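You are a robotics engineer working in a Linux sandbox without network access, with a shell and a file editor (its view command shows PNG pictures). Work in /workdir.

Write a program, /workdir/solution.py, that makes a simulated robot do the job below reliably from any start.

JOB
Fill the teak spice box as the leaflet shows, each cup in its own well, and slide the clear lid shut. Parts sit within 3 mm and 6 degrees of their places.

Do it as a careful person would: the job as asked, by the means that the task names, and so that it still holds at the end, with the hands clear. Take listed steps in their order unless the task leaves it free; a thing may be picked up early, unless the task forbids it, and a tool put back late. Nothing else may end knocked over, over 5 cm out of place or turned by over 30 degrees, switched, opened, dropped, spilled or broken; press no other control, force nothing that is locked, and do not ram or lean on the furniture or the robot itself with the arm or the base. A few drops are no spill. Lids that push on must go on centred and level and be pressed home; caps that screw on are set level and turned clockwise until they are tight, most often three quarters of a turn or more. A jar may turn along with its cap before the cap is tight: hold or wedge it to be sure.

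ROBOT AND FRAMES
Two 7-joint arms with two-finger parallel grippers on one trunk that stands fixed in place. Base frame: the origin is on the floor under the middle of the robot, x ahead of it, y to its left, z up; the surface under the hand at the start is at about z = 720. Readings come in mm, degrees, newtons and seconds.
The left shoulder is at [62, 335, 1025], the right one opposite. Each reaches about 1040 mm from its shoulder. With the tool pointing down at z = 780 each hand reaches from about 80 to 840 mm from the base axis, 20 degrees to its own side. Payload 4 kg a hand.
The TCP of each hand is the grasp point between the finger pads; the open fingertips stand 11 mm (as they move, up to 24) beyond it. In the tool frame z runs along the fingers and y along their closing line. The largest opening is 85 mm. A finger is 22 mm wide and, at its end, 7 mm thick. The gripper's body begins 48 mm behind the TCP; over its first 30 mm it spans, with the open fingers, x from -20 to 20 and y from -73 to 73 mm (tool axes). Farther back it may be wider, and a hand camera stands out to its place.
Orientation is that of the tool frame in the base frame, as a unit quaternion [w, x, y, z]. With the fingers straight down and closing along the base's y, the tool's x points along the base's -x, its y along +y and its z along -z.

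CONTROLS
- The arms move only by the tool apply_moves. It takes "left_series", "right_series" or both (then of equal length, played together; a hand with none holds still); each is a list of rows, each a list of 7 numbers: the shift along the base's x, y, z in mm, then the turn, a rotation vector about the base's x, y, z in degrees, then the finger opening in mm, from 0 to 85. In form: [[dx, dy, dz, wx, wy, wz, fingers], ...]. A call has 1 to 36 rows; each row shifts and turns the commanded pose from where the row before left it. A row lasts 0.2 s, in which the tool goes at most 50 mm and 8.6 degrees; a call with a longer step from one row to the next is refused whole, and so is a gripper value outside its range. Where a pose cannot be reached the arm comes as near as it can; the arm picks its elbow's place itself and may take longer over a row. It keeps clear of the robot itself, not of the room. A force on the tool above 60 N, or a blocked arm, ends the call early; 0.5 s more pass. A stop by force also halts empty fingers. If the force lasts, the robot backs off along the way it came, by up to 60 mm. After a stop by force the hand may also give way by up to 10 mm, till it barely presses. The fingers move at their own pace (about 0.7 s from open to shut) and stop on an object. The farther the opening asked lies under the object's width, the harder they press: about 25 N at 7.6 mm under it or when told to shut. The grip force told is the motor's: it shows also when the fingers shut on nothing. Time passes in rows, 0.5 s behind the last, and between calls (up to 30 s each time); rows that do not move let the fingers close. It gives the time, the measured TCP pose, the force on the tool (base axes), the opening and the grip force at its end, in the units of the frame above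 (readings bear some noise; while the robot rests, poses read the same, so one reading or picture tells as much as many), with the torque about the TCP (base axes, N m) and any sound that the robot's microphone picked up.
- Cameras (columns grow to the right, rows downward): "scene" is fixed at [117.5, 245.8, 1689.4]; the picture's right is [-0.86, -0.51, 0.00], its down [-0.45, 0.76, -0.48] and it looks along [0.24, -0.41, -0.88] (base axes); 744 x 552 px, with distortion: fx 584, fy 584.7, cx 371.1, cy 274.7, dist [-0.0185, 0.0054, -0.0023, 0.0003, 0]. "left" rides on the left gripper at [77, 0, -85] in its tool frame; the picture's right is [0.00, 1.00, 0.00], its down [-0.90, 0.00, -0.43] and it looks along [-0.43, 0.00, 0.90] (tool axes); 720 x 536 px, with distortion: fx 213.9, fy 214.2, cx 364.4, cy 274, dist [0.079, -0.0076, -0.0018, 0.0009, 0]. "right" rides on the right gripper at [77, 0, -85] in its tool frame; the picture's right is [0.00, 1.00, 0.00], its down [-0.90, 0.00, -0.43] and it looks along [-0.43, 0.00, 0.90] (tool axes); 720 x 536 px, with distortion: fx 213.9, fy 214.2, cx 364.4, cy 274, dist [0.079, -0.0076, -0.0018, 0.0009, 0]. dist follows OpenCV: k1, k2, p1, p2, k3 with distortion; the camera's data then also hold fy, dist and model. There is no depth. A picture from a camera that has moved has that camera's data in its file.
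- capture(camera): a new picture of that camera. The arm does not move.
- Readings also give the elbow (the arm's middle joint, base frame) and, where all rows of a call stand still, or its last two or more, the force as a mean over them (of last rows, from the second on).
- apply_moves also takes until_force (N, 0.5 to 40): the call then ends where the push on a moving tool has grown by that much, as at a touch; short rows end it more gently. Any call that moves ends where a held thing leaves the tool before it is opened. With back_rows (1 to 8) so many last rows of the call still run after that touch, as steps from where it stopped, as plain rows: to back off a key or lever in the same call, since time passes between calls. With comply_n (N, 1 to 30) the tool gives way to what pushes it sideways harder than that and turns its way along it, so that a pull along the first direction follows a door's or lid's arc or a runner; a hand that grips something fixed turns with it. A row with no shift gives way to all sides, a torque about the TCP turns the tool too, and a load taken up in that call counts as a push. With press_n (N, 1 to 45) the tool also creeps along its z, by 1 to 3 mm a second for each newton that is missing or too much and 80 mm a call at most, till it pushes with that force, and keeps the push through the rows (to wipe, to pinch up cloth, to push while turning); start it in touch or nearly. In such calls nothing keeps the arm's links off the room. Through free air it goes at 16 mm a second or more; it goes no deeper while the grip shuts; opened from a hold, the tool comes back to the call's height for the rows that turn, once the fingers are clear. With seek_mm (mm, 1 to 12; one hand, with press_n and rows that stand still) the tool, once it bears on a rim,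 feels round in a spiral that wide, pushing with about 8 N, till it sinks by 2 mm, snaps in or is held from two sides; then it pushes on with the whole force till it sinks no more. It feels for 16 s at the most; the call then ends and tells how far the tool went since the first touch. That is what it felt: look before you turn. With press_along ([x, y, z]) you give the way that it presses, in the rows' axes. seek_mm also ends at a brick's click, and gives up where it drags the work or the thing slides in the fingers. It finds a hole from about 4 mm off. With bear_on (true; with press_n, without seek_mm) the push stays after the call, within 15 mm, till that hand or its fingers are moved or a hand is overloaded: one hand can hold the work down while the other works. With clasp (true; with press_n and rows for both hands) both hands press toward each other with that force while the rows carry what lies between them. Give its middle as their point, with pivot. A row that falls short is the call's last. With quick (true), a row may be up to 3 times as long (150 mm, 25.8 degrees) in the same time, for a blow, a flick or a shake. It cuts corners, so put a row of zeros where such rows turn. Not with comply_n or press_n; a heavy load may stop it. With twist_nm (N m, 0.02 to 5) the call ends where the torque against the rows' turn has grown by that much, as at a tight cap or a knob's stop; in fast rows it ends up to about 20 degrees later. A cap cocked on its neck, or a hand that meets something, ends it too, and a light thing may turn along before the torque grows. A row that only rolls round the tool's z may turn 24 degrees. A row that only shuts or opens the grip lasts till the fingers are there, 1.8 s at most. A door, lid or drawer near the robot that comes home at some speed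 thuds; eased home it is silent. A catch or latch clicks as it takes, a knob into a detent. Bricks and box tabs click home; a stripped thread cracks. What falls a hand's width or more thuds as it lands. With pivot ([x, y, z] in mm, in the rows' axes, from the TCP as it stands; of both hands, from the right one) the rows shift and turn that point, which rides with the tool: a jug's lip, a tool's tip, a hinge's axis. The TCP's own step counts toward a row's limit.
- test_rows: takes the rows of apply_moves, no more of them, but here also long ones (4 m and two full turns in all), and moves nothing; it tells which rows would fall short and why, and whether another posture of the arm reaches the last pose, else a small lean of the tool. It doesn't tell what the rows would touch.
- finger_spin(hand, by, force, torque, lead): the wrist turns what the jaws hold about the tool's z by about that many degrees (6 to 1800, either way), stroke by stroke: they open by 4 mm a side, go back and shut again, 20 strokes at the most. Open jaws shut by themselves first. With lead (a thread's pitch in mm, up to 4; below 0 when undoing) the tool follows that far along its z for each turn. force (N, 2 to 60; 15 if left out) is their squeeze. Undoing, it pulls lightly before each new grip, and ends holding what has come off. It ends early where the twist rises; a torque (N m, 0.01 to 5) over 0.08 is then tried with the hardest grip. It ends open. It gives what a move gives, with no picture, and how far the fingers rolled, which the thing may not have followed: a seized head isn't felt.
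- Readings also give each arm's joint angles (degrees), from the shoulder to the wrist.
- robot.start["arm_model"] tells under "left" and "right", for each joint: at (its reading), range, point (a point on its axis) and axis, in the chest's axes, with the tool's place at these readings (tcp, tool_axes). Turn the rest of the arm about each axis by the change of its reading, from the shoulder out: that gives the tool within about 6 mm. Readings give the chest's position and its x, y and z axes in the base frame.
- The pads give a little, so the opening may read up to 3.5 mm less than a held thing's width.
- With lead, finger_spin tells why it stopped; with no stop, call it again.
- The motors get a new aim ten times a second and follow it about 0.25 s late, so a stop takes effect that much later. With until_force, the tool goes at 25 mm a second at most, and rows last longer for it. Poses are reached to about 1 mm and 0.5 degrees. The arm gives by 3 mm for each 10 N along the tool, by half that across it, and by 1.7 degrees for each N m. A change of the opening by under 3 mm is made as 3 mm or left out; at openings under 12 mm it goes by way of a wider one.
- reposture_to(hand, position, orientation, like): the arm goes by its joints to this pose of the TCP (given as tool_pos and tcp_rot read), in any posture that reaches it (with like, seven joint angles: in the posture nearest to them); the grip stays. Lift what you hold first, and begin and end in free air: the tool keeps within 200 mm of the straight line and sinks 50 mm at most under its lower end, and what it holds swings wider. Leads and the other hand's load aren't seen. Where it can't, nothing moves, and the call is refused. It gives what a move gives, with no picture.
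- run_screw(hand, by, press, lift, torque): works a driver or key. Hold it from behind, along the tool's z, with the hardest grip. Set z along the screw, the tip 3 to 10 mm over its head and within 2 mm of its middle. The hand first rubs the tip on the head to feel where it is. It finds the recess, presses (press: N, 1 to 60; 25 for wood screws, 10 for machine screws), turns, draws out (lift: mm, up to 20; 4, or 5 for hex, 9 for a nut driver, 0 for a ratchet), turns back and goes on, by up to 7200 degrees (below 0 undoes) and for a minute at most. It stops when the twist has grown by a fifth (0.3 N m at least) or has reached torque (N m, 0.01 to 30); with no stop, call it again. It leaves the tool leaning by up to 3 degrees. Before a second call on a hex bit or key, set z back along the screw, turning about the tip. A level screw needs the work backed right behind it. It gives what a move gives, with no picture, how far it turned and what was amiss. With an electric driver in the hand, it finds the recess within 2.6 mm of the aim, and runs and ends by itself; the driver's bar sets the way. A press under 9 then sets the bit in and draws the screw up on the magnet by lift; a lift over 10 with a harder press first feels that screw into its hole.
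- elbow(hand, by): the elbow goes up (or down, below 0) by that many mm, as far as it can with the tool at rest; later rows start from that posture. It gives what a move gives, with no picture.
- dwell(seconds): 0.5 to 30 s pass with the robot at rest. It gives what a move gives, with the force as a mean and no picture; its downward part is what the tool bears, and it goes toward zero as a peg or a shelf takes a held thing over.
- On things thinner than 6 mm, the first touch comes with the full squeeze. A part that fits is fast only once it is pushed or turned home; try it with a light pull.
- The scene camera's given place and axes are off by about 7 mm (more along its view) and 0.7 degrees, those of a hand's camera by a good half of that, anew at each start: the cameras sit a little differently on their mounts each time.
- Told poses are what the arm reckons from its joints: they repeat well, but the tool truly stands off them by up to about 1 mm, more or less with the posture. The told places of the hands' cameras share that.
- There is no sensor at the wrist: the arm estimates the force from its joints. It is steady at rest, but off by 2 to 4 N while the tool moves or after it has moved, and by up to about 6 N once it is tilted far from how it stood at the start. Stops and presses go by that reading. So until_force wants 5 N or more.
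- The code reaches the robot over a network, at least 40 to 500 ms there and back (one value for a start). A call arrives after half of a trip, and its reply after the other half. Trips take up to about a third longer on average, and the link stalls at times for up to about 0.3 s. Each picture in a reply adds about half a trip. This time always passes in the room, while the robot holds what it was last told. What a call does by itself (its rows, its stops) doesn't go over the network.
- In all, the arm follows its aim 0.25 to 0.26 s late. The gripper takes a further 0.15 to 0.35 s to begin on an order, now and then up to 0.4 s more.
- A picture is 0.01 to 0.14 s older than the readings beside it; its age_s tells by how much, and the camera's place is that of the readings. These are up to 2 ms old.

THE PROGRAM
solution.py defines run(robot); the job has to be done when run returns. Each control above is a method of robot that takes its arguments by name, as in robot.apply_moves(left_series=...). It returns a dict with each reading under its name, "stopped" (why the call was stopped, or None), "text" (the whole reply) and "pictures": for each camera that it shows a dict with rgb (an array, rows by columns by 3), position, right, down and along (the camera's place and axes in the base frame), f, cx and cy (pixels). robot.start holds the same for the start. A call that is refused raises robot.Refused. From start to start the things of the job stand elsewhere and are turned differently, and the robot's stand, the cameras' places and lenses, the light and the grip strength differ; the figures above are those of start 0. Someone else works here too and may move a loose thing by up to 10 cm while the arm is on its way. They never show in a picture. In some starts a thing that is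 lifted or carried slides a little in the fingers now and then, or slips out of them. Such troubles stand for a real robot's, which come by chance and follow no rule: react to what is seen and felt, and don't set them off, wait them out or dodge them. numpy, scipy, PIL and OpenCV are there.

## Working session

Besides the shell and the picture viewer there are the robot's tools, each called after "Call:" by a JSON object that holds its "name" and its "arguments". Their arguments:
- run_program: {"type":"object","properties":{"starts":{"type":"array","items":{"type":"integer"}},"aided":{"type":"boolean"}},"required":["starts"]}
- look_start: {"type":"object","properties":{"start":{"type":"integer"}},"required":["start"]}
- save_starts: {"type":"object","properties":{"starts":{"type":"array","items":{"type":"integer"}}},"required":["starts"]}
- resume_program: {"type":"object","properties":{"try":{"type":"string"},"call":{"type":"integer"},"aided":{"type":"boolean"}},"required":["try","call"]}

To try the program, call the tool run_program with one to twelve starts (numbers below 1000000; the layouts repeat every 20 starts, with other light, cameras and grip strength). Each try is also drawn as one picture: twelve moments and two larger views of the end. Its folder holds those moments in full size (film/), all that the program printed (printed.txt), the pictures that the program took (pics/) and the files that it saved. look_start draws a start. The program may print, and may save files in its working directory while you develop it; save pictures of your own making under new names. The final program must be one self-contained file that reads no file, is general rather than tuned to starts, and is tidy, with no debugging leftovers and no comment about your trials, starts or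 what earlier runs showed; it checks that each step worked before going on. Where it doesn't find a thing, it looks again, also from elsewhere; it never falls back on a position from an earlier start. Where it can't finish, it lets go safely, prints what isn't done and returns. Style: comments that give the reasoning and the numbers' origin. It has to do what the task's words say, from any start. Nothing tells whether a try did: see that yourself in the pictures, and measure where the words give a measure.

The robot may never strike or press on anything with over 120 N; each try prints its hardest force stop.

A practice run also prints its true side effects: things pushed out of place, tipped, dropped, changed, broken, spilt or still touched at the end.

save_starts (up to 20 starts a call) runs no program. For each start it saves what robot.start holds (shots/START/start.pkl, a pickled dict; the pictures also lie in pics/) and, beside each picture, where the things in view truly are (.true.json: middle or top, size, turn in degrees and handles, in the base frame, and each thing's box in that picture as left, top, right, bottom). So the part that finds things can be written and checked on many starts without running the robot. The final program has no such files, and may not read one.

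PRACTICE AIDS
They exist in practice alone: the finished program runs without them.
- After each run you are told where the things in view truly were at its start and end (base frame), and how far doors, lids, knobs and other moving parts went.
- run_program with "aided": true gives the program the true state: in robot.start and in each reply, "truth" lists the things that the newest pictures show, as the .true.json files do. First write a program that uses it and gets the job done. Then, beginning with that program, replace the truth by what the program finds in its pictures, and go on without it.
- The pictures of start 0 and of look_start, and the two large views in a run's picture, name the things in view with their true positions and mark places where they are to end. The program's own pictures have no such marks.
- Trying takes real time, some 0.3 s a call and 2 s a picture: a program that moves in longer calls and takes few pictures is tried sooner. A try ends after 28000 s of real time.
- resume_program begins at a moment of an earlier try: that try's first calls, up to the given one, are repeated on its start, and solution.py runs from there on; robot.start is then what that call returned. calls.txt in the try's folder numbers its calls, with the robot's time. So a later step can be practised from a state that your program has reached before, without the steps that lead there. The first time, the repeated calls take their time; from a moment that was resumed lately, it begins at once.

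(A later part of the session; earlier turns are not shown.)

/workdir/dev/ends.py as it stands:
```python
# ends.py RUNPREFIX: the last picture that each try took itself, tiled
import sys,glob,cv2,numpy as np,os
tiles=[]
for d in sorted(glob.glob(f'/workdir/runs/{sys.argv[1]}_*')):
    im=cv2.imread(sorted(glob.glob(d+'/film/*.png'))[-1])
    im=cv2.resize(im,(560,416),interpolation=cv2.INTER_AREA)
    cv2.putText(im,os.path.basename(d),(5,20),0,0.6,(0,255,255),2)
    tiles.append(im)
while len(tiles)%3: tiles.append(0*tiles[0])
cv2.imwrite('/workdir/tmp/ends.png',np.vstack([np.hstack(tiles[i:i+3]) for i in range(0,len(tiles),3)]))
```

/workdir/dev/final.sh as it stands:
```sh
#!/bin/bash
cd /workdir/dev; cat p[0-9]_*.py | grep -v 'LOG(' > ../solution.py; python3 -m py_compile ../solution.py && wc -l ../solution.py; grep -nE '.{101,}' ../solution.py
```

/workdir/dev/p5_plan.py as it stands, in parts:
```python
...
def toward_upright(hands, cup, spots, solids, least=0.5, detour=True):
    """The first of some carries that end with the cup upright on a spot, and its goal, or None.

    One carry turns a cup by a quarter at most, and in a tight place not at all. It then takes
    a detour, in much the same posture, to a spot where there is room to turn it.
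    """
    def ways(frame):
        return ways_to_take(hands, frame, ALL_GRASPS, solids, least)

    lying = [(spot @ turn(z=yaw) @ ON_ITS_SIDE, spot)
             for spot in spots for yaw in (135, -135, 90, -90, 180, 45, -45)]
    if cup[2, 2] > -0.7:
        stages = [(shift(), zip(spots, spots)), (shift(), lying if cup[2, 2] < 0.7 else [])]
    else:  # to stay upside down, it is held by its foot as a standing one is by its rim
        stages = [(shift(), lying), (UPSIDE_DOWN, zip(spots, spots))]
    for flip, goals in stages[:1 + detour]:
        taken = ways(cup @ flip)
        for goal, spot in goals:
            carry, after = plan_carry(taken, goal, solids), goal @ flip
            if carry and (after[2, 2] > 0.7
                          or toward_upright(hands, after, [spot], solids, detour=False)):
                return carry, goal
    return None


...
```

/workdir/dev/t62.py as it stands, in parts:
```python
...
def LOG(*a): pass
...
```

```bash
cd /workdir && cat dev/p6_job.py
```

```text
# ---------------------------------------------------------------------------- the job

class Job:
    def __init__(self, robot):
        readings = dict(robot.start)
        self.left, self.right = Hand(robot, "left", readings), Hand(robot, "right", readings)
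        self.hand = self.right  # the one at work
        self.load = None        # the name of what it holds ...
        self.hold = None        # ... and the tool's pose in that thing's frame
        self.scene = Scene()
        self.surveys = 0
        self.box_home = None    # where the box stood before it was turned for the lid

    # ------------------------------------------------------------------------ getting about

    @property
    def hands(self):
        return [self.hand, self.left if self.hand is self.right else self.right]

    def park(self, hand):
        if apart(hand.aim, shift(*PARKING[hand.side])) > 10:
            hand.unwind()
            hand.rise_to(CLEAR_Z)
            hand.move(hand.wound(PARKING[hand.side], np.clip(hand.winding(hand.aim), 60, 300)))
            hand.raise_elbow()

    def call_on(self, hand):
        self.hand = hand
        self.park(self.hands[1])

    def travel(self, goal):
        """Up, across and down, no higher than it takes to pass everything by 12 mm.
        Where no height gives that much, as beside the robot's columns, any free way will do."""
        hand, solids = self.hand, self.scene.solids(self.load)
        points = hand_points(max(hand.opening, hand.grip))
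        if self.load:
            shape = LID_POINTS if self.load == "lid" else CUP_POINTS
            points = np.vstack([points, place(inv(self.hold), shape)])
        heights = min(hand.aim[2, 3], goal[2, 3]) + np.array([*range(0, 100, 10), 130, 170, 220])
        for z, room in [*((z, 12) for z in heights), *((z, 0) for z in heights[-3:])]:
            start, end = (shift(z=max(z - pose[2, 3], 0)) @ pose for pose in (hand.aim, goal))
            way = hand.course(start, end, 20)
            if all(gap(place(pose, points), solids, room + 1) > room for pose in way):
                return hand.move(start, end, goal, step=LADEN if self.load else BRISK)
        hand.failures += [hand.aim, goal]
        raise Setback(f"the {hand.side} hand has no free way")

    def holds(self, name):
        """The pads give by up to 3.5 mm, and a thing held aslant is up to 7 mm wider."""
        least, most = (2 * KNOB_X, 2 * KNOB_X) if name == "lid" else (CUP_HIGH, 2 * CUP_R)
        return least - 4.5 < self.hand.opening < most + 7

    def let_go(self, opening):
        self.load = None
        self.hand.set_grip(opening)
        self.hand.move(backed_off(self.hand.aim, 45), step=2 * GENTLE)

    # ------------------------------------------------------------------------ looking

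    def look_round(self):
        """Pictures that show each part of the table at least twice, each time from other places."""
        ahead, aside, turned = [(0, 0, 0), (20, -60, 50), (-20, -30, -35)][self.surveys % 3]
        self.surveys += 1
        tours = {self.left: [(420, 20, 930, 160), (450, 120, 950, 70), (420, 220, 980, 160),
                             (480, 280, 1000, 250)],
                 self.right: [(450, 10, 950, 250), (420, -130, 950, 150), (480, -230, 930, 80),
                              (430, -340, 950, 180), (450, -450, 960, 260), (430, -540, 980, 140)]}
        views = []
        for hand, tour in tours.items():
            self.call_on(hand)
            hand.rise_to(CLEAR_Z)
            hand.grip = WIDE_OPEN
            for x, y, z, winding in tour:
                hand.raise_elbow()
                hand.move(hand.wound((x + ahead, y + aside, z), winding + turned, -10))
                views.append(hand.look())
        return views

    def survey(self):
        """Find everything anew. The first time, the empty box also calibrates the cameras."""
        scene, views = self.scene, self.look_round()
        first = scene.leaflet is None
        own = {hand: [view for view in views if view.hand is hand] for hand in self.hands if first}
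        for hand in own:
            calibrate(hand, own[hand])
        scene.find_box(views)
        for hand in own:
            calibrate(hand, own[hand], scene.box)
            LOG('mount', hand.side, hand.mount_error)
        scene.refit_box(views)
        scene.find_board(views)
        scene.find_leaflet(views)
        scene.find_lid(views)
        if scene.lid_travel() is None or scene.waiting():  # else the lid is on, and tints them
            scene.find_cups(views)

    def look_over(self, position):
        """Two pictures from 160 mm over a place, from different sides."""
        self.call_on(self.right)
        hand, views = self.hand, []
        hand.grip = WIDE_OPEN
        first = np.clip(hand.winding(hand.aim), 60, 300)
        for winding in (first, first + 70 * np.sign(180.5 - first)):
            self.travel(hand.wound((*position[:2], BOARD_Z + 170), winding, -10))
            views.append(hand.look())
        hand.raise_elbow()
        return views

    def measure_hold(self, view, foot_shows=True):
        """Things slide in the fingers: see how this one sits now, and give its pose."""
        if not self.holds(self.load):
            raise Setback(f"the {self.load} has slipped out of the fingers")
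        thing = view.tool @ inv(self.hold)
        if self.load == "lid":
            thing = self.scene.refit_lid([view], thing, (0.3, 2, 3, 4, 0.3, 0.3))
        else:
            thing = fit_held_cup(view, thing, foot_shows)
            LOG('in hand', (self.hold @ inv(view.tool) @ thing)[:3, 3], turn_between(shift(), self.hold @ inv(view.tool) @ thing)[1], support([view], held_cup_edges, thing))
        self.hold = inv(thing) @ view.tool
        return thing

    # ------------------------------------------------------------------------ the cups

    def pick_cup(self, name, carry):
        """Look at the cup twice on the way down, since it may be moved at any time."""
        hand, cup, views = carry.hand, carry.pick, []
        self.call_on(hand)
        hand.grip = carry.opening
        self.travel(shift(z=LOOK_HEIGHT) @ cup @ carry.hold)
        hand.raise_elbow()
        tips = place(cup @ carry.hold, hand_points(carry.opening))[:, 2].min()
        clear = place(cup, CUP_POINTS)[:, 2].max() - tips
        for doubt, over in (5, 17), (2, 4):
            views.append(hand.look())
            cup = self.scene.refit_cup(views, cup, doubt)
            LOG('cup refit', score_of(views[-1:], cup_edges, cup), (cup - carry.pick)[:3, 3], angle(UP, cup[:3, 2]))
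            if score_of(views[-1:], cup_edges, cup) < SEEN - 0.07:
                raise Setback("the cup is not where it was")
            hand.move(backed_off(cup @ carry.hold, clear + over), step=LADEN)
        # In the box the fingers may rub on a wall; it gives way to them at 6 to 9 N.
        # Beside a lying cup a fingertip may meet the table just short of the grasp.
        grasp = cup @ carry.hold
        short = hand.approach(grasp, 2 * TOUCH if self.scene.over_box(cup) else TOUCH)
        if short > NEARLY:
            hand.failures.append(grasp)
            raise Setback("a finger met something on its way down")
        if short:
            hand.move(backed_off(grasp, short + 1), step=GENTLE)
        hand.set_grip(SHUT)
        if not self.holds(name):
            hand.failures.append(grasp)
            raise Setback("the fingers did not close on the cup")
        self.load, self.hold, self.scene.cups[name] = name, inv(cup) @ hand.aim, cup
        hand.move(backed_off(hand.aim, 15), step=GENTLE)

    def put_in_well(self, spin):
        """A cup enters only within 0.7 mm, so cup and box are measured in the same picture."""
        hand, scene, name = self.hand, self.scene, self.load
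        depth = TRAY_Z - FLOOR_Z

        def over_well(height):
            return shift(z=height) @ scene.well(name) @ spin @ self.hold

        self.travel(over_well(BOX_TOP - FLOOR_Z + 5))
        state = "hovering"
        for _ in range(12):
            view = hand.look()
            cup = self.measure_hold(view, state == "hovering")
            scene.refit_box([view], cup)
            height = (cup - scene.well(name))[2, 3]
            LOG('well', state, height, place(inv(scene.well(name) @ spin) @ cup, (0, 0, -36))[:2], angle(UP, cup[:3, 2]), hand.force)
            if state != "hovering" and scene.in_well(name, cup):
                break
            if state == "hovering":
                if not hand.feel(over_well(height), over_well(depth + 4)):
                    hand.feel(over_well(-2), step=GENTLE / 2)
                state = "touching"
            elif state == "touching" and height < depth + 3:
                # On the tray it has to feel for the well; in the well it only rubs.
                how = {"seek_mm": 4} if height > depth - 3 else {"comply_n": 3}
                hand.play([hand.aim] * 6, press_n=8, **how)
                hand.aim, state = hand.pose, "pressed"
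            else:
                hand.move(shift(z=max(depth + 8 - height, 8)) @ hand.aim, step=GENTLE)
                state = "hovering"
        else:
            raise Setback("the cup does not go into its well")
        self.let_go(OFF_CUP)
        if not scene.shows_filled([hand.look()], name):
            raise Setback("the cup has not stayed in its well")
        scene.filled.append(name)
        del scene.cups[name]

    def put_down(self, pose):
        """Set the load down there, by feel, since it may have slid in the fingers."""
        self.travel(shift(z=25) @ pose @ self.hold)
        self.hand.approach(shift(z=-5) @ pose @ self.hold)
        self.let_go(ROUND_KNOB if self.load == "lid" else ROUND_CUP)

    def advance_cup(self, name):
        """Take the cup to its well, or else make a move after which that can be done."""
        scene = self.scene
        if name not in scene.cups:
            raise Setback(f"the {name} is not to be seen")
        over_well = [drum(scene.well(name), CUP_R + 2, -CUP_HIGH, 60)]
        for other, cup in scene.cups.items():
            if other != name and gap(place(cup, CUP_POINTS), over_well) < 0:
                return self.relay(other)
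        solids = scene.solids(name)
        ways = ways_to_take(self.hands, scene.cups[name], SQUARE_GRASPS, solids)
        carry = plan_carry(ways, scene.well(name), solids)
        if not carry:
            return self.relay(name)
        LOG('plan', name, carry.hand.side, carry.cost, carry.opening, angle(UP, -carry.hold[:3, 2]), yaw_of(carry.spin))
        self.pick_cup(name, carry)
        return self.put_in_well(carry.spin)

    def relay(self, name):
        scene = self.scene
        name, carry, goal = plan_relay(scene, self.hands, name)
        LOG('relay', name, carry.hand.side, carry.cost, carry.opening, lean_to(-carry.hold[:3, 2]), carry.hold[:3, 3], goal[:3, 3], goal[:3, 2])
        was_upside_down = scene.cups[name][2, 2] < -0.7
        self.pick_cup(name, carry)
        scene.laid = None  # a cup that slips on the way may land either way round
        self.put_down(goal @ carry.spin)
        if was_upside_down:
            scene.laid = goal

    # ------------------------------------------------------------------------ the box and the lid

    def inspect_box(self, with_cups):
        """Measure the box from above, and the lid in its groove or else check the cups."""
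        scene = self.scene
        lid_is_in = scene.lid_travel() is not None
        views = self.look_over(((scene.box + scene.lid) / 2 if lid_is_in else scene.box)[:3, 3])
        try:
            scene.refit_box(views)
        except Setback:
            scene.find_box(views)
            scene.refit_box(views)
        if lid_is_in:
            scene.lid = scene.lid_in_groove(views)
        elif with_cups:
            seated = [scene.well(name) for name in WELLS if scene.shows_filled(views, name)]
            found = scene.name_cups(views, seated)
            for name in WELLS:
                if name not in found or not scene.in_well(name, found[name]):
                    raise Setback(f"the {name} does not show in its well")

    def turn_box(self, goal, tips_z):
        hand = self.hand
        tools = spanner(hand, self.scene.box, goal, tips_z)[1]
        if not tools:
            raise Setback("the hand cannot reach to turn the box")
        hand.grip = WIDE_OPEN
        self.travel(shift(z=30) @ tools[0])
        self.scene.refit_box([hand.look()])
        if hand.approach(tools[0]) or hand.play(tools[1:-1], until_force=FIRM):
            raise Setback("the box does not turn freely")
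        hand.move(tools[-1])
        self.let_go(WIDE_OPEN)
        if self.scene.lid_travel() is not None:
            self.scene.lid = goal @ inv(self.scene.box) @ self.scene.lid
        self.scene.box = goal

    def pick_lid(self, lid, hold):
        """Take the lid by its knob. A loose one is looked at twice on the way down."""
        hand, scene = self.hand, self.scene
        in_groove = scene.lid_travel() is not None
        hand.grip = ROUND_KNOB
        self.travel(shift(z=LOOK_HEIGHT) @ lid @ hold)
        hand.raise_elbow()
        for far in (45, 22):  # the fingertips are then 30 and 7 mm over the knob
            if not in_groove:
                lid = scene.lid = scene.refit_lid([hand.look()], lid)
            hand.move(lid @ shift(z=far) @ hold, step=LADEN)
        if hand.approach(lid @ hold):
            raise Setback("a finger met something on its way down")
        hand.set_grip(SHUT)
        if not self.holds("lid"):
            raise Setback("the fingers did not close on the knob")
        self.load, self.hold = "lid", hold

    def lid_at(self, x, height):
        """The tool's pose for the held lid to be at this x of the box, so high over the shelf."""
        return self.scene.box @ shift(x, 0, SHELF_Z + height) @ self.hold

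    def held_lid(self):
        """Where the held lid is, in the box's frame."""
        return (inv(self.scene.box) @ self.hand.pose @ inv(self.hold))[:3, 3]

    def measure_lid(self):
        view = self.hand.look()
        self.measure_hold(view)
        self.scene.refit_box([view])

    def enter_lid(self):
        """Bring the lid's front edge between the fences, lay it on the shelf and push it under
        the lips. That leaves a millimetre of play, so the lid is measured before each step."""
        hand = self.hand
        hand.move(shift(z=15) @ hand.aim, step=GENTLE)
        self.travel(self.lid_at(LID_AHEAD, 25))
        self.measure_lid()
        hand.move(self.lid_at(LID_AHEAD, 4), step=GENTLE)
        for _ in range(3):  # a rounded corner that brushes a fence stops the move, but slips in
            self.measure_hold(hand.look())  # from so low and far, the box shows too flat to measure
            if not hand.feel(*(self.lid_at(x, 4) for x in (self.held_lid()[0], LID_AT_LIPS + 8))):
                break
        else:
            raise Setback("the lid does not pass between the fences")
        for _ in range(3):
            self.measure_lid()
            hand.feel(self.lid_at(LID_AT_LIPS + 8, -1), self.lid_at(LID_AT_LIPS - 15, -1),
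                      force=TOUCH + 2)
            LOG('enter', self.held_lid(), hand.force)
            if self.held_lid()[0] < LID_AT_LIPS - 8:
                return
            hand.play(hand.route([self.lid_at(LID_AT_LIPS + 8, z) for z in (-1, 4)], GENTLE))
        raise Setback("the lid does not go under the lips")

    def slide_lid(self):
        """Push the lid along its groove, in the middle of its play, till it meets the far wall.

        The box slides about as easily as a touch is felt, so it is watched on the way.
        """
        hand = self.hand
        for force in np.linspace(TOUCH + 2, 2 * TOUCH, 10):
            self.scene.refit_box([hand.look()], least=0.35)  # glare on the lid hides some of it
            x = self.held_lid()[0]
            LOG('slide', self.held_lid(), hand.force)
            if not self.holds("lid"):
                raise Setback("the lid has slipped out of the fingers")
            if x < LID_SHUT + 14:
                break
            hand.feel(self.lid_at(max(x - 120, LID_SHUT + 8), 0.6), force=float(force))
        else:
            raise Setback("the lid sticks in its groove")
        hand.feel(self.lid_at(LID_SHUT - 3, 0.6), step=1.5)
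        LOG('slid', self.held_lid(), hand.force)
        self.let_go(ROUND_KNOB)
        self.scene.lid = self.scene.box @ shift(LID_SHUT, 0, SHELF_Z)

    def advance_lid(self):
        """Take the next step toward a shut box that stands as it did; tells if none was left."""
        scene = self.scene
        if scene.lid is None:
            raise Setback("the lid is not to be seen")
        in_groove = scene.lid_travel() is not None
        if not in_groove and not lid_holds(scene, self.right, scene.box):
            goal = plan_room(scene, self.right)
            LOG('room', (goal - scene.box)[:3, 3], yaw_of(inv(scene.box) @ goal))
            if self.box_home is None:
                self.box_home = scene.box
            self.turn_box(goal, SHELF_Z)  # the fingertips are then 4 mm over the cups ...
        elif not scene.is_shut():
            self.pick_lid(*plan_lid_grasp(scene, self.right))
            if not in_groove:
                self.enter_lid()
            self.slide_lid()
        elif self.box_is_turned():
            LOG('back', (self.box_home - scene.box)[:3, 3], yaw_of(inv(scene.box) @ self.box_home))
            self.turn_box(self.box_home, SHELF_Z + LID_THICK + 2)  # ... and 2 mm over the lid
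        else:
            return True
        return False

    # ------------------------------------------------------------------------ all of it

    def put_back(self):
        """Take the load back to where it came from, but leave a lid that its groove bears."""
        hand, scene = self.hand, self.scene
        if self.load != "lid":
            return self.put_down(scene.cups[self.load])
        x, y, z = self.held_lid()
        if abs(y) < 5 and abs(z - SHELF_Z) < 7:  # it is in line with the groove
            if x < LID_AT_LIPS - 12:
                return None
            hand.feel(shift(*(LID_AHEAD - x) * scene.box[:3, 0]) @ hand.aim, force=FIRM)
        return self.put_down(scene.lid)

    def free_hand(self):
        """After a setback: put down what the hand holds, open it and come up."""
        hand = self.hand
        hand.set_grip(hand.grip)  # fingers that have lost their load now close
        if self.load != "lid":
            hand.unwind()
        if self.load and self.holds(self.load):
            try:
                self.put_back()
            except Setback:
                if self.load and self.holds(self.load):  # then straight down, till it rests
                    hand.approach(shift(z=TABLE_Z - hand.aim[2, 3]) @ hand.aim)
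        if hand.aim[2, 3] < CLEAR_Z:
            self.let_go(min(max(hand.grip, hand.opening + 5), WIDE_OPEN))
        self.load = None

    def box_is_turned(self):
        """Whether it is off its first heading by more than the few degrees that a turn misses."""
        return self.box_home is not None and abs(yaw_of(inv(self.scene.box) @ self.box_home)) > 12

    def left_undone(self):
        undone = [f"the {name} is not in its well" for name in self.scene.waiting()]
        if not self.scene.is_shut():
            undone.append("the lid is not shut")
        if self.box_is_turned():
            undone.append("the box is not turned back")
        return undone or ["the result could not be checked"]

    def go_on(self):
        """Follow the leaflet's steps as far as the last survey serves; tells if all are done."""
        scene, names = self.scene, self.scene.waiting()
        for name in names:
            self.advance_cup(name)
            if name not in scene.filled:
                return False
        for step in range(8):  # turn, shut, turn back and check, each perhaps twice
            self.inspect_box(with_cups=bool(names or step))  # else the survey has just seen them
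            if self.advance_lid():
                return True
        return False

    def work(self):
        """After any setback, and after a cup was set down outside its well, look at everything
        again. A fallen cup takes up to four such rounds; more than 24 mean that nothing helps."""
        for _ in range(24):
            try:
                if self.surveys:
                    self.free_hand()
                self.survey()
                if self.go_on():
                    return True
            except Setback as setback:
                LOG('SETBACK', setback)
                print(f"Setback: {setback}. Looking again.")
        return False


def run(robot):
    job = Job(robot)
    done = job.work()
    try:
        if not done:
            job.free_hand()
        job.park(job.hand)
    except Setback as setback:
        print(f"The hand could not be cleared away: {setback}.")
    if done:
        print("All eight cups are in their wells and the lid is shut.")
    else:
        print(f"Not done: {'; '.join(job.left_undone())}.")
```

```bash
cd /workdir && cat dev/p1_core.py; cat dev/t67.py
```

```text
"""Fill the teak spice box as the leaflet shows and slide its clear lid shut.

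The hand cameras find everything by fitting edge models to their pictures. Each cup is looked
at, picked up, measured again in the fingers and set into its well, in the leaflet's order.
Where the lid has no room to run in, the box is turned for it and turned back afterwards.

Units are mm, degrees and newtons. A pose is a 4 x 4 matrix, in the base frame unless it is
said to be in another. The sizes of the things were measured in close-up pictures.
"""
import contextlib
import itertools
from collections import namedtuple
from operator import itemgetter

import cv2
import numpy as np
from numpy.linalg import inv, norm
from scipy.ndimage import maximum_filter
from scipy.optimize import least_squares, linear_sum_assignment
from scipy.spatial.transform import Rotation

# ---------------------------------------------------------------------------- the things

TABLE_Z = 720.0

# The board: origin in the middle of its top; the two sticks for the lid lie on its +x half.
BOARD_X, BOARD_Y, BOARD_Z = 410.0, 110.0, TABLE_Z + 8.6
STICKS_X = (191.0, 353.0)
TABLE_END = -750.0  # in the board's x; a wall stands right behind it

# The leaflet, an A3 sheet on a stand: origin in the middle of its foot, +y toward its back.
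LEAFLET_X, LEAFLET_HIGH, LEAFLET_LEAN = 210.0, 297.0, 27.0

# The box: origin in the middle of its underside, +x toward the end where the lid runs in.
BOX_X, BOX_Y, BOX_TOP, WALL = 141.0, 77.0, 60.0, 10.0
FLOOR_Z, TRAY_Z, WELL_R = 8.0, 20.0, 22.7
SHELF_Z = 48.0    # the lid slides at this height, between two fences 144 mm apart ...
LIP_END = 111.0   # ... and from here on under two lips, 6 mm above the shelf.

# The leaflet shows the lid's end at the right. Its steps 2 to 5 fill the back row from left to
# right and then the front row; this is their order, with each well's place in the box.
WELLS = {"turmeric": (-96, 32), "mustard": (-32, 32), "chilli": (32, 32), "urad": (96, 32),
         "fennel": (-96, -32), "lentil": (-32, -32), "cumin": (32, -32), "coriander": (96, -32)}

# A cup: origin in the middle of its rim, +z out of its mouth.
CUP_R, CUP_HIGH = 22.0, 36.0

# Each spice against the white board, in logarithms: brightness, red over green, green over blue.
COLOURS = {"turmeric": (-0.22, 0.15, 0.59), "mustard": (-0.91, 0.05, -0.05),
           "chilli": (-0.60, 0.73, 0.05), "urad": (0.05, 0.00, 0.00),
           "fennel": (-0.32, -0.12, 0.39), "lentil": (-0.27, 0.36, 0.30),
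           "cumin": (-0.62, 0.21, 0.15), "coriander": (-0.11, 0.07, 0.17)}
DULL = ("mustard", "urad", "cumin", "coriander")  # bare steel can pass for one of these
MIRRORED = (-0.33, 0.06, 0.06)  # what shows in the steel, against the same thing seen directly

# The lid: origin in the middle of its underside, x along its length. The knob is in its middle.
LID_X, LID_Y, LID_THICK = 135.5, 71.0, 4.0
KNOB_X, KNOB_Y, KNOB_TOP = 9.0, 16.0, 24.0
# Its x in the box: before it goes in, with its front edge at the lips, and against the far wall.
LID_AHEAD, LID_AT_LIPS, LID_SHUT = LID_X + BOX_X + 10, LID_X + LIP_END, LID_X - BOX_X + WALL


class Setback(Exception):
    """A step did not work; the caller looks again and tries anew."""


# ---------------------------------------------------------------------------- poses

UP = np.array([0.0, 0.0, 1.0])


def shift(x=0.0, y=0.0, z=0.0):
    pose = np.eye(4)
    pose[:3, 3] = x, y, z
    return pose


def turn(x=0.0, y=0.0, z=0.0):
    """The pose that turns by this rotation vector."""
    pose = np.eye(4)
    pose[:3, :3] = cv2.Rodrigues(np.radians([x, y, z]))[0]
    return pose


POINTING_DOWN = turn(y=180)
# A cup in another posture, in the frame of one that stands on the same spot.
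UPSIDE_DOWN = shift(z=-CUP_HIGH) @ turn(y=180)
ON_ITS_SIDE = shift(-CUP_HIGH / 2, 0, CUP_R - CUP_HIGH) @ turn(y=-90)


def place(pose, points):
    return np.asarray(points, float) @ pose[:3, :3].T + pose[:3, 3]


def middle_of(cup):
    return place(cup, (0, 0, -CUP_HIGH / 2))


def nudged(pose, by):
    """The pose shifted by by[:3] and turned by by[3:], both in its own axes."""
    return pose @ shift(*by[:3]) @ turn(*by[3:])


def tipped(pose, by):
    """The pose turned on its spot by a rotation vector in the outer frame's axes."""
    return shift(*pose[:3, 3]) @ turn(*by) @ shift(*-pose[:3, 3]) @ pose


def turn_between(a, b):
    return Rotation.from_matrix(b[:3, :3] @ a[:3, :3].T).as_rotvec(degrees=True)


def apart(a, b):
    return norm(a[:3, 3] - b[:3, 3])


def angle(u, v):
    return np.degrees(np.arctan2(norm(np.cross(u, v)), np.dot(u, v)))


def wrapped(degrees, period=360.0):
    return (degrees + period / 2) % period - period / 2


def heading(vector):
    return np.degrees(np.arctan2(vector[1], vector[0]))


def yaw_of(pose):
    return heading(pose[:3, 0])


def lean_to(axis):
    """The shortest rotation vector that takes the vertical to this axis."""
    about = np.radians(heading(axis) + 90)
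    return angle(UP, axis) * np.array([np.cos(about), np.sin(about), 0.0])


def tool_pose(position, yaw, pitch=0.0):
    """Fingers down, the camera looking toward yaw, the fingers swung that way by pitch."""
    return shift(*position) @ turn(z=yaw) @ turn(y=-pitch) @ POINTING_DOWN


# ---------------------------------------------------------------------------- the gripper's shape

def fingertip(opening):
    """How far the tips stand beyond the TCP: they swing on 57 mm links, from 11 mm when open."""
    return np.sqrt(57.15 ** 2 - (opening / 2 - 4.9) ** 2) - 32.2


def prism(outline, half_x):
    """Points about 6 mm apart round a (y, z) outline, at both faces and halfway between."""
    corners = np.array(outline, float)
    rim = np.vstack([np.linspace(a, b, int(norm(b - a) / 6) + 1, endpoint=False)
                     for a, b in zip(corners, np.roll(corners, -1, 0))])
    return np.vstack([np.insert(rim, 0, x, axis=1) for x in (-half_x, 0, half_x)])


def gripper_parts(opening):
    """The convex parts of the gripper, each as points in the tool frame."""
    y, z = opening / 2, fingertip(opening)
    finger = [  # the pad, its back, the knuckle, the outer link and the inner one
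        prism([(y, z), (y + 7, z), (y + 7, z - 38), (y, z - 38)], 11),
        prism([(y + 7, z - 6), (y + 14, z - 7), (y + 14, z - 42), (y + 7, z - 42)], 7.5),
        prism([(y + 2, z - 39), (y + 15, z - 39), (y + 33, z - 46), (y + 30, z - 56),
               (y + 2, z - 52)], 13.5),
        prism([(y + 34, z - 48), (73, -92), (56, -92), (y + 20, z - 52)], 13.5),
        prism([(y + 1, z - 42), (y + 8, z - 38), (y + 15, z - 46), (20, -82), (5, -76)], 19.5)]
    palm = prism([(-20, -46), (20, -46), (38, -70), (38, -140), (-38, -140), (-38, -70)], 20)
    return finger + [part * [1, -1, 1] for part in finger] + [palm]


# ---------------------------------------------------------------------------- pictures

class View:
    """A picture from a hand's camera, with where the camera and the tool stood."""

    def __init__(self, picture, hand):
        self.hand, self.tool, self.opening = hand, hand.pose, hand.opening
        self.rgb = picture["rgb"]
        self.focal = np.array([picture["f"], picture.get("fy", picture["f"])])
        self.middle = np.array([picture["cx"], picture["cy"]])
        self.dist = np.array(picture.get("dist", np.zeros(5)), float)
        self.told = shift(*picture["position"])
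        axes = np.column_stack([picture[name] for name in ("right", "down", "along")])
        self.told[:3, :3] = Rotation.from_matrix(axes).as_matrix()
        # In the logarithm an edge is as strong in shade as in light; the 25 keeps the grain
        # of the darkest parts from counting as edges.
        self.tone = cv2.GaussianBlur(np.log(self.rgb.astype(np.float32) + 25), (0, 0), 0.7)
        self.remount()

    def remount(self):
        """Take over the hand's camera calibration and mask what the gripper hides."""
        self.camera = nudged(self.told, self.hand.mount_error)
        hidden = np.zeros(self.rgb.shape[:2], np.uint8)
        for part in gripper_parts(self.opening):
            pixels = self.project(place(self.tool, part)).astype(np.int32)
            cv2.fillConvexPoly(hidden, cv2.convexHull(pixels), 1)
        hidden[[0, -1]] = hidden[:, [0, -1]] = 1
        self.clear = 1 - cv2.dilate(hidden, np.ones((7, 7), np.uint8))
        self.blurred_edges = {}

    def edges(self, blur):
        """Cos and sin of twice each edge's normal; the stronger the edge, the nearer 1 in size."""
        if blur not in self.blurred_edges:
            if blur:
                field = cv2.GaussianBlur(self.edges(0), (0, 0), blur) * blur ** 0.5
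            else:
                field = edge_directions(self.tone, 0.05) * self.clear[..., None]
            self.blurred_edges[blur] = field
        return self.blurred_edges[blur]

    @property
    def eye(self):
        return self.camera[:3, 3]

    def project(self, points, camera=None):
        local = place(inv(self.camera if camera is None else camera), points)
        depth = np.maximum(local[..., 2], 1.0)
        x, y = local[..., 0] / depth, local[..., 1] / depth
        k1, k2, p1, p2, k3 = self.dist
        r2 = np.minimum(x * x + y * y, 6.0)  # past the picture's corners the polynomial folds back
        gain = 1 + r2 * (k1 + r2 * (k2 + r2 * k3))
        bent = np.stack([x * gain + 2 * p1 * x * y + p2 * (r2 + 2 * x * x),
                         y * gain + 2 * p2 * x * y + p1 * (r2 + 2 * y * y)], -1)
        return np.clip(bent * self.focal + self.middle, -3000, 3000)

    def across(self, points, tangents):
        """The pixels of these edge points and the edges' normals in the picture."""
        pixels = self.project(points)
        along = self.project(points + 0.5 * tangents) - pixels
        along /= norm(along, axis=-1, keepdims=True) + 1e-9
        return pixels, along[..., ::-1] * [1, -1]

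    def shows(self, pixels):
        return sample(self.clear, pixels, cv2.INTER_NEAREST) > 0

    def tone_at(self, points):
        """The median tone of a patch; None unless all of it is in sight."""
        pixels = self.project(points)
        return np.median(sample(self.tone, pixels), axis=0) if self.shows(pixels).all() else None


def edge_directions(tone, half):
    """Cos and sin of twice the gradient's direction, weighted 0.5 where its size is half."""
    gx, gy = (cv2.Scharr(tone, -1, *order, scale=1 / 32) for order in ((1, 0), (0, 1)))
    xx, yy, xy = (np.einsum("ijk,ijk->ij", a, b) for a, b in ((gx, gx), (gy, gy), (gx, gy)))
    size = np.sqrt(xx + yy) + 1e-6
    return np.dstack([xx - yy, 2 * xy]) / (size * (size + half))[..., None]


def sample(image, pixels, how=cv2.INTER_LINEAR):
    """The image's values at an array of pixels of any shape."""
    flat = pixels.reshape(-1, 2).astype(np.float32)
    rows = np.resize(flat, (len(flat) // 1024 + 1, 1024, 2))  # remap wants a map of modest sides
    values = cv2.remap(image, rows, None, how, borderMode=cv2.BORDER_REPLICATE)
    channels = image.shape[2:]
    return values.reshape(-1, *channels)[:len(flat)].reshape(pixels.shape[:-1] + channels)


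from t62 import *
a,b=int(sys.argv[2]),int(sys.argv[3])
for k in ([int(x) for x in sys.argv[4:]] or range(a,b)):
    rng=np.random.default_rng(k)
    n=k%20; s,H=world(n); hands=[H['right'],H['left']]
    names=list(WELLS); i=min(rng.integers(8),rng.integers(8))
    for nm in names[:i]: s.filled.append(nm); del s.cups[nm]
    nm=names[i]; kind=['lying','ud','lying box','ud box'][(k//20+k)%4]
    while True:
        x,y,yaw=rng.uniform(230,620),rng.uniform(-350,280),rng.uniform(0,360)
        z=s.ground((x,y,0))
        if 'box' in kind: x,y,z=place(s.box,(rng.uniform(-110,110),rng.uniform(-45,45),TRAY_Z+.3))
        cup=shift(x,y,z+CUP_HIGH)@turn(z=yaw)@(ON_ITS_SIDE if 'lying' in kind else UPSIDE_DOWN)
        if gap(place(cup,CUP_POINTS),s.solids(nm,'ground'))>0.1 and ('box' in kind or abs(s.off_board((x,y,0)))>22): break
    s.cups[nm]=cup; t0=time.time(); o=[]
    for j in range(6):
        try: w,ca,g=plan_relay(s,hands,nm)
        except Setback as e: o.append('FAIL'); break
        new=tipped(shift(*rng.normal(0,3,2))@g@ca.spin@inv(ca.pick)@s.cups[w],(0,0,rng.normal(0,4)))
        o.append(f'{w[:3] if w!=nm else ""}{ca.hand.side[0]}{ca.cost:.0f}{"DLU"[int(round(new[2,2]))+1]}({g[0,3]:.0f},{g[1,3]:.0f})')
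        s.cups[w]=new
        if s.cups[nm][2,2]>.7: break
    else: o.append('LOOP')
    if s.cups[nm][2,2]>.7 and not plan_carry(ways_to_take(hands,s.cups[nm],SQUARE_GRASPS,s.solids(nm)),s.well(nm),s.solids(nm)): o.append('NOWELL')
    print(k,kind,i,round(x),round(y),round(yaw),*o,round(time.time()-t0),'s',flush=True)
```

```bash
cd /workdir/dev && nproc && head -30 t62.py && ls /workdir/tmp | tail -30 && python3 ends.py 044
```

```text
2
# planning from truth for all layouts; argv[1] = dir of p-files
import pickle,glob,json,os,sys,time
import numpy as np
src=''.join(open(f).read() for f in sorted(glob.glob(sys.argv[1]+'/p[0-9]_*.py')))
exec(compile(src,'x','exec'))
def LOG(*a): pass
class Fake: pass
def short(tr): return {t['name'].split()[0] if 'cup' in t['name'] else t['name'].split()[-1]:t for t in tr}
def truth0(n):
    T={}
    for c in('scene','left','right'): T.update(short(json.load(open(f'/workdir/shots/{n%20}/pics/000_{c}.true.json'))['things']))
    T.setdefault('leaflet',dict(centre=[799,-156,853],yaw=-82)); return T
def world(n):
    r=Fake(); r.start=pickle.load(open(f'/workdir/shots/{n}/start.pkl','rb')); rd=dict(r.start); H={s:Hand(r,s,rd) for s in('left','right')}
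    T=truth0(n); s=Scene()
    s.box=shift(*T['box']['centre'][:2],728.6)@turn(z=T['box']['yaw'])
    s.board=shift(*T['board']['centre'][:2],728.6)@turn(z=T['board']['yaw'])
    s.leaflet=shift(*T['leaflet']['centre'][:2],720)@turn(z=T['leaflet']['yaw'])@shift(y=-75)
    if 'lid' in T: s.lid=shift(*T['lid']['centre'][:2],736)@turn(z=T['lid']['yaw'])
    s.cups={k:shift(*T[k]['centre'])@shift(z=18) for k in WELLS}
    return s,H
if __name__=='__main__':
  for n in range(20):
    s,H=world(n); hands=[H['right'],H['left']]; o=[]; t0=time.time(); fs=len(free_spots(s,hands,'urad'))
    for name in WELLS:
        c=plan_carry(ways_to_take(hands,s.cups[name],SQUARE_GRASPS,s.solids(name)),s.well(name),s.solids(name))
        if c:
            o.append(f'{c.hand.side[0]}{c.cost:4.1f}/{angle(UP,-c.hold[:3,2]):.0f}')
            if c.hand is not hands[0]: hands.reverse()
        else: o.append('NONE   ')
ly_021_start117_228_cumin.pkl
ly_024_start139_48_turmeric.pkl
ly_026_start211_10_fennel.pkl
ly_026_start211_12_fennel.pkl
ly_026_start211_4_fennel.pkl
ly_026_start211_5_fennel.pkl
ly_026_start211_6_fennel.pkl
ly_026_start211_8_fennel.pkl
nov0.pkl
nov1.pkl
o.txt
o1.txt
o2.txt
p245.pkl
replay.txt
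sc0.png
sc12.png
sc16.png
sc4.png
sc8.png
sc_012_start22.pkl
sc_012_start25.pkl
sc_012_start27.pkl
solution_037.py
t56.out
tones.pkl
v.png
v2.png
watch.sh
watch.txt
```

View /workdir/tmp/ends.png

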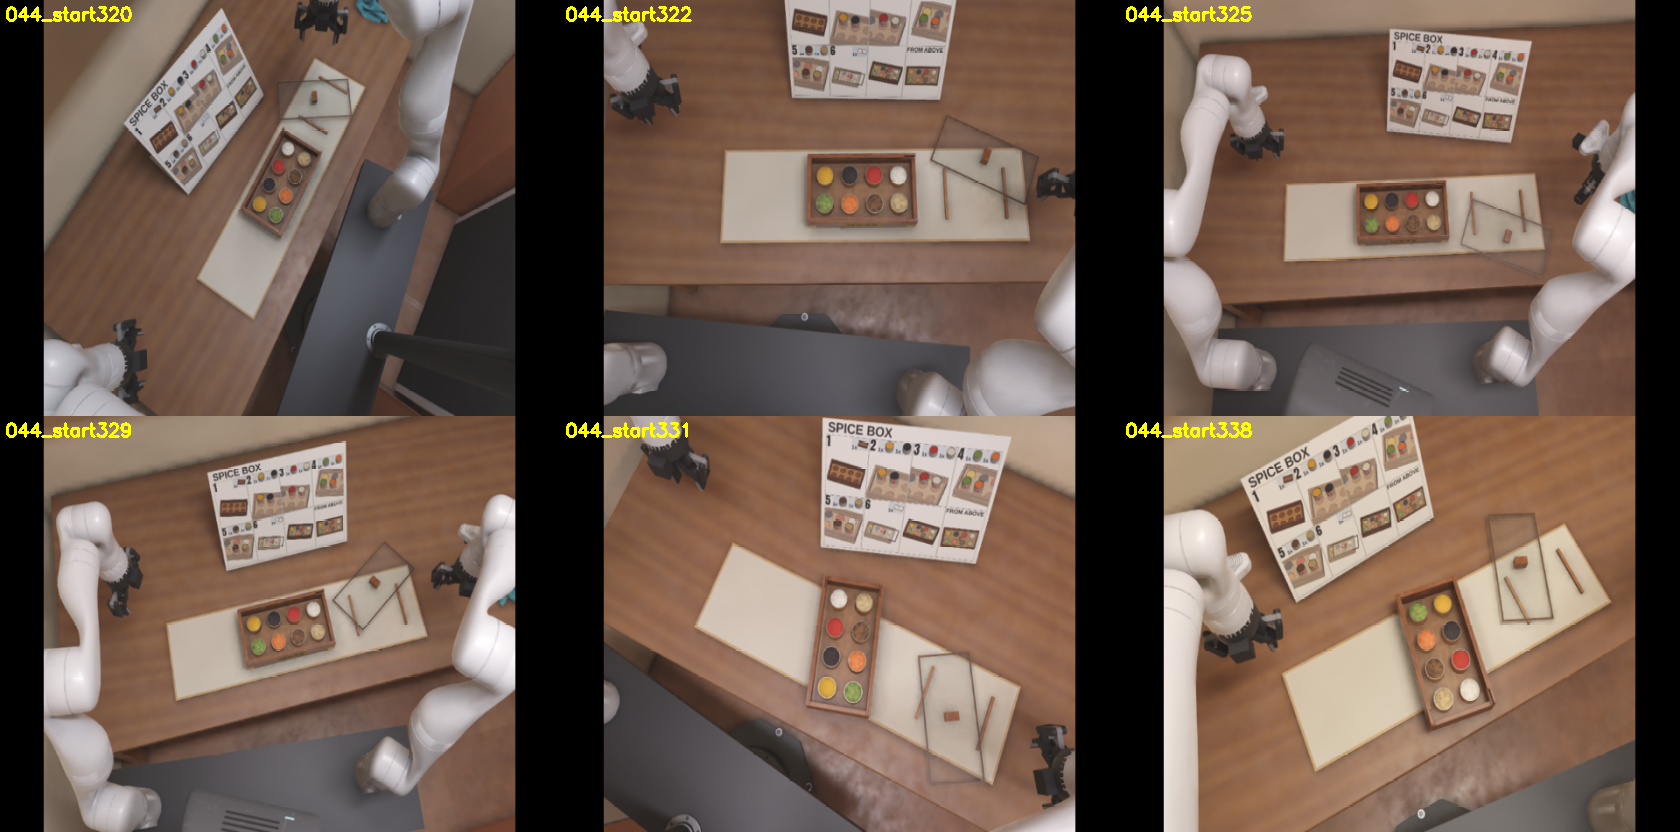

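```bash
cd /workdir/dev && mkdir -p bak045 try3 && cp p[0-9]_*.py bak045/ && cp p[0-9]_*.py try3/ && sed -i 's/or toward_upright(hands, after, \[spot\], solids, detour=False)/or toward_upright(hands, after, [spot], solids, 3, detour=False)/' try3/p5_plan.py && diff p5_plan.py try3/p5_plan.py; grep -n "def gap" -A25 p*_*.py | head -60; grep -n "def solids" -A45 p3_scene.py
```

```text
101c101
<                           or toward_upright(hands, after, [spot], solids, detour=False)):
---
>                           or toward_upright(hands, after, [spot], solids, 3, detour=False)):
p3_scene.py:13:def gap(points, solids, enough=100.0):
p3_scene.py-14-    """The least distance from the points to the solids, up to enough; below 0 inside one."""
p3_scene.py-15-    least, low, high = enough, points.min(0), points.max(0)
p3_scene.py-16-    for pose, half, is_round in solids:
p3_scene.py-17-        middle = pose[:3, 3]
p3_scene.py-18-        if norm(np.clip(middle, low, high) - middle) - norm(half) < least:
p3_scene.py-19-            x, y, z = abs(pose[:3, :3].T @ (points - middle).T)
p3_scene.py-20-            over = np.array([np.hypot(x, y), z] if is_round else [x, y, z]) - half[:, None]
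p3_scene.py-21-            distances = norm(np.maximum(over, 0), axis=0) + np.minimum(over.max(0), 0)
p3_scene.py-22-            least = min(least, distances.min())
p3_scene.py-23-    return least
p3_scene.py-24-
p3_scene.py-25-
p3_scene.py-26-def swept(points, poses):
p3_scene.py-27-    return np.vstack([place(pose, points) for pose in poses])
p3_scene.py-28-
p3_scene.py-29-
p3_scene.py-30-def hand_points(opening):
p3_scene.py-31-    """The gripper, its camera, the wrist and the housing on it, as points in the tool frame."""
p3_scene.py-32-    camera = prism([(-23, -72), (23, -72), (23, -118), (-23, -118)], 27) + [82, 0, 0]
p3_scene.py-33-    housing = prism([(-52, -140), (52, -140), (52, -190), (-52, -190)], 25)[::2] + [65, 0, 0]
p3_scene.py-34-    wrist = [circle(0, 0, z, 48, 16)[:, :3] for z in range(-100, -360, -40)]
p3_scene.py-35-    return np.vstack([*gripper_parts(opening), camera, housing, *wrist])
p3_scene.py-36-
p3_scene.py-37-
p3_scene.py-38-CUP_POINTS = np.vstack([circle(0, 0, z, CUP_R, 20) for z in (0, -CUP_HIGH / 2, -CUP_HIGH)])[:, :3]
95:    def solids(self, *without):
96-        parts = {
97-            "robot": ROBOT_SOLIDS,
98-            "ground": [block(shift(), (160, -1500, 0), (1500, 1500, TABLE_Z)),
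99-                       block(self.board, (-BOARD_X, -BOARD_Y, -50), (BOARD_X, BOARD_Y, 0))],
100-            "wall": [block(self.board, (TABLE_END - 300, -900, -50), (TABLE_END, 900, 900))],
101-            "sticks": [block(self.board, (x - 4, -58, 0), (x + 4, 58, 8)) for x in STICKS_X],
102-            "leaflet": [block(self.leaflet @ LEAFLET_FACE, (-LEAFLET_X - 5, -5, -200),
103-                              (LEAFLET_X + 5, 200, LEAFLET_HIGH + 5))],
104-            "box": [block(self.box, *corners) for corners in BOX_BLOCKS]}
105-        if self.lid is not None:
106-            parts["lid"] = [block(self.lid, (-LID_X, -LID_Y, 0), (LID_X, LID_Y, LID_THICK)),
107-                            block(self.lid, (-KNOB_X, -KNOB_Y, 0), (KNOB_X, KNOB_Y, KNOB_TOP))]
108-        for name, cup in [*self.cups.items(), *((name, self.well(name)) for name in self.filled)]:
109-            parts[name] = [drum(cup, CUP_R, -CUP_HIGH, 0)]
110-        return [solid for name in parts if name not in without for solid in parts[name]]
111-
112-    def find_box(self, views):
113-        model = box_edges(self.filled)
114-        guesses = sweep(views, model, BOARD_Z, WORK_AREA, 4, np.arange(0, 360, 2.5))
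115-        box, score = best_of(views, model, guesses, (3, 3, 0, 0, 0, 1.5))
116-        if score < SEEN - 0.1:  # the walls hide a good part of the inner edges
117-            raise Setback("the box is not to be seen")
118-        self.box = max((box, box @ turn(z=180)),
119-                       key=lambda pose: score_of(views, BOX_ENDS, pose))
120-
121-    def refit_box(self, views, held_cup=None, least=0.45):
122-        """Measure the box again where it stood. It shows over half of its edges in sight, so it
123-        has gone from there if less than the least share of them is found."""
124-        rims = [(*WELLS[name], FLOOR_Z + CUP_HIGH) for name in self.filled]
125-        if held_cup is not None:
126-            rims.append((inv(self.box) @ held_cup)[:3, 3])
127-        model, blocks = box_edges(self.filled), box_blocks(rims)
128-        before = shift(*self.box[:2, 3], BOARD_Z) @ turn(z=yaw_of(self.box))
129-        guesses = before, search(views, model, before, (4, 4, 0, 0, 0, 1.5))[0]
130-        fits = [fit(views, model, guess, (5, 5, 0.3, 0, 0, 2), blocks) for guess in guesses]
131-        shares = [support(views, model, box, blocks) for box in fits]
132-        LOG('box support', shares, (inv(before) @ fits[np.argmax(shares)])[:3, 3], yaw_of(inv(before) @ fits[np.argmax(shares)]))
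133-        if max(shares) < least:
134-            raise Setback("the box is not where it was")
135-        self.box = fits[np.argmax(shares)]
136-
137-    def find_board(self, views):
138-        # It lies across the table, with its sticks at the right, where the lid is.
139-        guesses = sweep(views, BOARD_EDGES, BOARD_Z, WORK_AREA, 5, np.arange(-135, -45, 1.0), 3)
140-        board, score = best_of(views, BOARD_EDGES, guesses, (6, 3, 0, 0, 0, 0.5))
```

```bash
cd /workdir/dev && export OMP_NUM_THREADS=1 OPENBLAS_NUM_THREADS=1; (timeout 560 python3 t67.py . 0 40 > ../tmp/o1.txt 2>&1 &) ; timeout 560 python3 t67.py try3 0 40 > ../tmp/o2.txt 2>&1; sleep 3; paste -d'|' ../tmp/o1.txt <(cut -d' ' -f2- ../tmp/o2.txt | sed -E 's/^[a-z ]+ [0-9] -?[0-9]+ -?[0-9]+ [0-9]+//')
```

```text
0 lying 5 547 225 218 l18U(562,231) 2 s| l18U(562,231) 2 s
1 ud 3 601 -259 342 r52L(602,-354) r19L(602,-379) r17U(589,-367) 10 s| r37L(589,-385) r11U(589,-367) 7 s
2 lying box 2 496 -190 33 l15U(627,-202) 3 s| l15U(627,-202) 3 s
3 ud box 0 437 -71 210 r53L(632,-142) r15U(621,-149) 5 s| r53L(632,-142) r15U(621,-149) 5 s
4 lying 5 429 265 29 l22L(436,240) l16U(422,233) 9 s| l22L(436,240) l16U(422,233) 9 s
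5 ud 5 251 -108 147 l34L(387,156) l14U(374,164) 6 s| l34L(387,156) l14U(374,164) 7 s
6 lying box 3 376 -169 322 r21U(562,-174) 3 s| r21U(562,-174) 3 s
7 ud box 5 418 -109 287 l34L(584,-104) r12U(586,-106) 6 s| l34L(584,-104) r12U(586,-106) 6 s
8 lying 2 615 -149 284 r14U(588,-174) 3 s| r14U(588,-174) 3 s
9 ud 3 419 -309 2 r52L(634,-297) r22U(622,-284) 5 s| r52L(634,-297) r22U(622,-284) 5 s
10 lying box 6 427 -270 50 r26L(612,-381) r17U(599,-369) 8 s| r26L(612,-381) r17U(599,-369) 8 s
11 ud box 1 499 -143 341 r35L(623,-282) r12U(623,-264) 5 s| r35L(623,-282) r12U(623,-264) 6 s
12 lying 2 275 215 309 l25L(407,273) l14U(414,286) 8 s| l25L(407,273) l14U(414,286) 8 s
13 ud 6 260 246 221 l54L(400,262) l14U(407,269) 5 s| l54L(400,262) l14U(407,269) 5 s
14 lying box 1 426 -179 310 r14U(591,-164) 3 s| r14U(591,-164) 3 s
15 ud box 5 441 -109 16 l35L(522,31) l13U(509,18) 7 s| l35L(522,31) l13U(509,18) 6 s
16 lying 4 563 -322 289 r18L(641,-317) r22U(628,-304) 8 s| r17L(641,-292) r17U(628,-304) 9 s
17 ud 5 293 1 133 l36L(395,50) l13U(382,57) 6 s| l36L(395,50) l13U(382,57) 6 s
18 lying box 3 367 -97 30 l30L(423,62) l16U(410,49) 12 s| l30L(423,62) l16U(410,49) 11 s
19 ud box 3 448 -249 112 r10D(560,-256) r53L(560,-274) r10U(560,-256) 21 s| r10D(560,-256) r53L(560,-274) r10U(560,-256) 21 s
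20 ud 2 615 87 162 l33L(620,99) l16U(607,86) 5 s| l33L(620,99) l16U(607,86) 5 s
21 lying box 2 361 -196 345 l37U(369,-71) 3 s| l37U(369,-71) 3 s
22 ud box 2 485 -181 19 l34L(627,-220) r12U(649,-220) 5 s| l34L(627,-220) r12U(649,-220) 5 s
23 lying 0 485 188 73 l27U(420,315) 3 s| l27U(420,315) 3 s
24 ud 2 450 9 315 r32L(486,57) r11U(473,70) 7 s| r32L(486,57) r11U(473,70) 7 s
25 lying box 1 438 -71 100 l17U(617,8) 3 s| l17U(617,8) 3 s
26 ud box 3 392 -269 257 r54L(570,-287) r15U(556,-294) 5 s| r54L(570,-287) r15U(556,-294) 5 s
27 lying 0 593 147 4 l23U(621,178) 2 s| l23U(621,178) 2 s
28 ud 5 575 132 12 l33L(597,139) l14U(605,146) 5 s| l33L(597,139) l14U(605,146) 5 s
29 lying box 0 408 -55 95 r40L(615,-78) r15U(604,-85) 9 s| r40L(615,-78) r15U(604,-85) 9 s
30 ud box 0 485 -244 213 l34L(601,-267) r12U(601,-269) 6 s| l34L(601,-267) r12U(601,-269) 6 s
31 lying 4 256 74 170 r14U(481,124) 3 s| r14U(481,124) 3 s
32 ud 1 453 -112 116 r37L(400,-87) r31U(388,-74) 7 s| r37L(400,-87) r31U(388,-74) 7 s
33 lying box 3 414 -170 92 r18U(607,-331) 3 s| r18U(607,-331) 3 s
34 ud box 0 446 -143 234 l33L(590,-162) r10U(591,-164) 6 s| l33L(590,-162) r10U(591,-164) 6 s
35 lying 0 268 -349 163 r17U(615,-274) 2 s| r17U(615,-274) 2 s
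36 ud 1 307 -45 97 l54L(385,74) l32U(385,92) 7 s| r59L(403,92) r14U(405,94) 10 s
37 lying box 1 512 -124 253 r19U(614,-295) 3 s| r19U(614,-295) 3 s
38 ud box 1 376 -50 228 r7D(410,49) r53L(428,49) l18U(410,49) 26 s| l8D(416,171) l53L(428,183) l14U(416,171) 31 s
39 lying 4 456 149 54 l14U(430,163) 3 s| l14U(430,163) 3 s
```

```bash
cd /workdir/dev && python3 - <<'E'
s=open('p5_plan.py').read()
s=s.replace("or toward_upright(hands, after, [spot], solids, detour=False)","or toward_upright(hands, after, [spot], solids, 3, detour=False)")
old='''    a detour, in much the same posture, to a spot where there is room to turn it.
'''
new='''    a detour, in much the same posture, to a spot where there is room to turn it, with 3 mm to
    spare, since a cup rolls a little as it is let go.
'''
assert old in s
s=s.replace(old,new)
open('p5_plan.py','w').write(s)
E
export OMP_NUM_THREADS=1 OPENBLAS_NUM_THREADS=1; (timeout 560 python3 t67.py . 40 70 > ../tmp/o1.txt 2>&1 &) ; timeout 560 python3 t67.py . 70 100 > ../tmp/o2.txt 2>&1; sleep 20; cat ../tmp/o1.txt ../tmp/o2.txt | wc -l;  cat ../tmp/o1.txt ../tmp/o2.txt | grep -E "FAIL|LOOP|NOWELL|Error"; cat ../tmp/o1.txt ../tmp/o2.txt | awk '{print gsub(/\(/,"(")}' | sort | uniq -c; ./final.sh
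```

```text
52
52 lying box 4 569 -234 28 FAIL 7 s
      1 0
     14 1
     35 2
      2 3
1878 ../solution.py
```

```bash
cd /workdir/dev && sleep 45; export OMP_NUM_THREADS=1 OPENBLAS_NUM_THREADS=1; cat ../tmp/o1.txt ../tmp/o2.txt | wc -l;  cat ../tmp/o1.txt ../tmp/o2.txt | grep -E "FAIL|LOOP|NOWELL|Error"; python3 t67.py bak045 0 1 52; pgrep -f t67; grep -c "LOG" ../solution.py; md5sum ../solution.py
```

```text
57
52 lying box 4 569 -234 28 FAIL 7 s
52 lying box 4 569 -234 28 FAIL 7 s
1758
1760
0
2a763577de557a69001b90106e847795  ../solution.py
```

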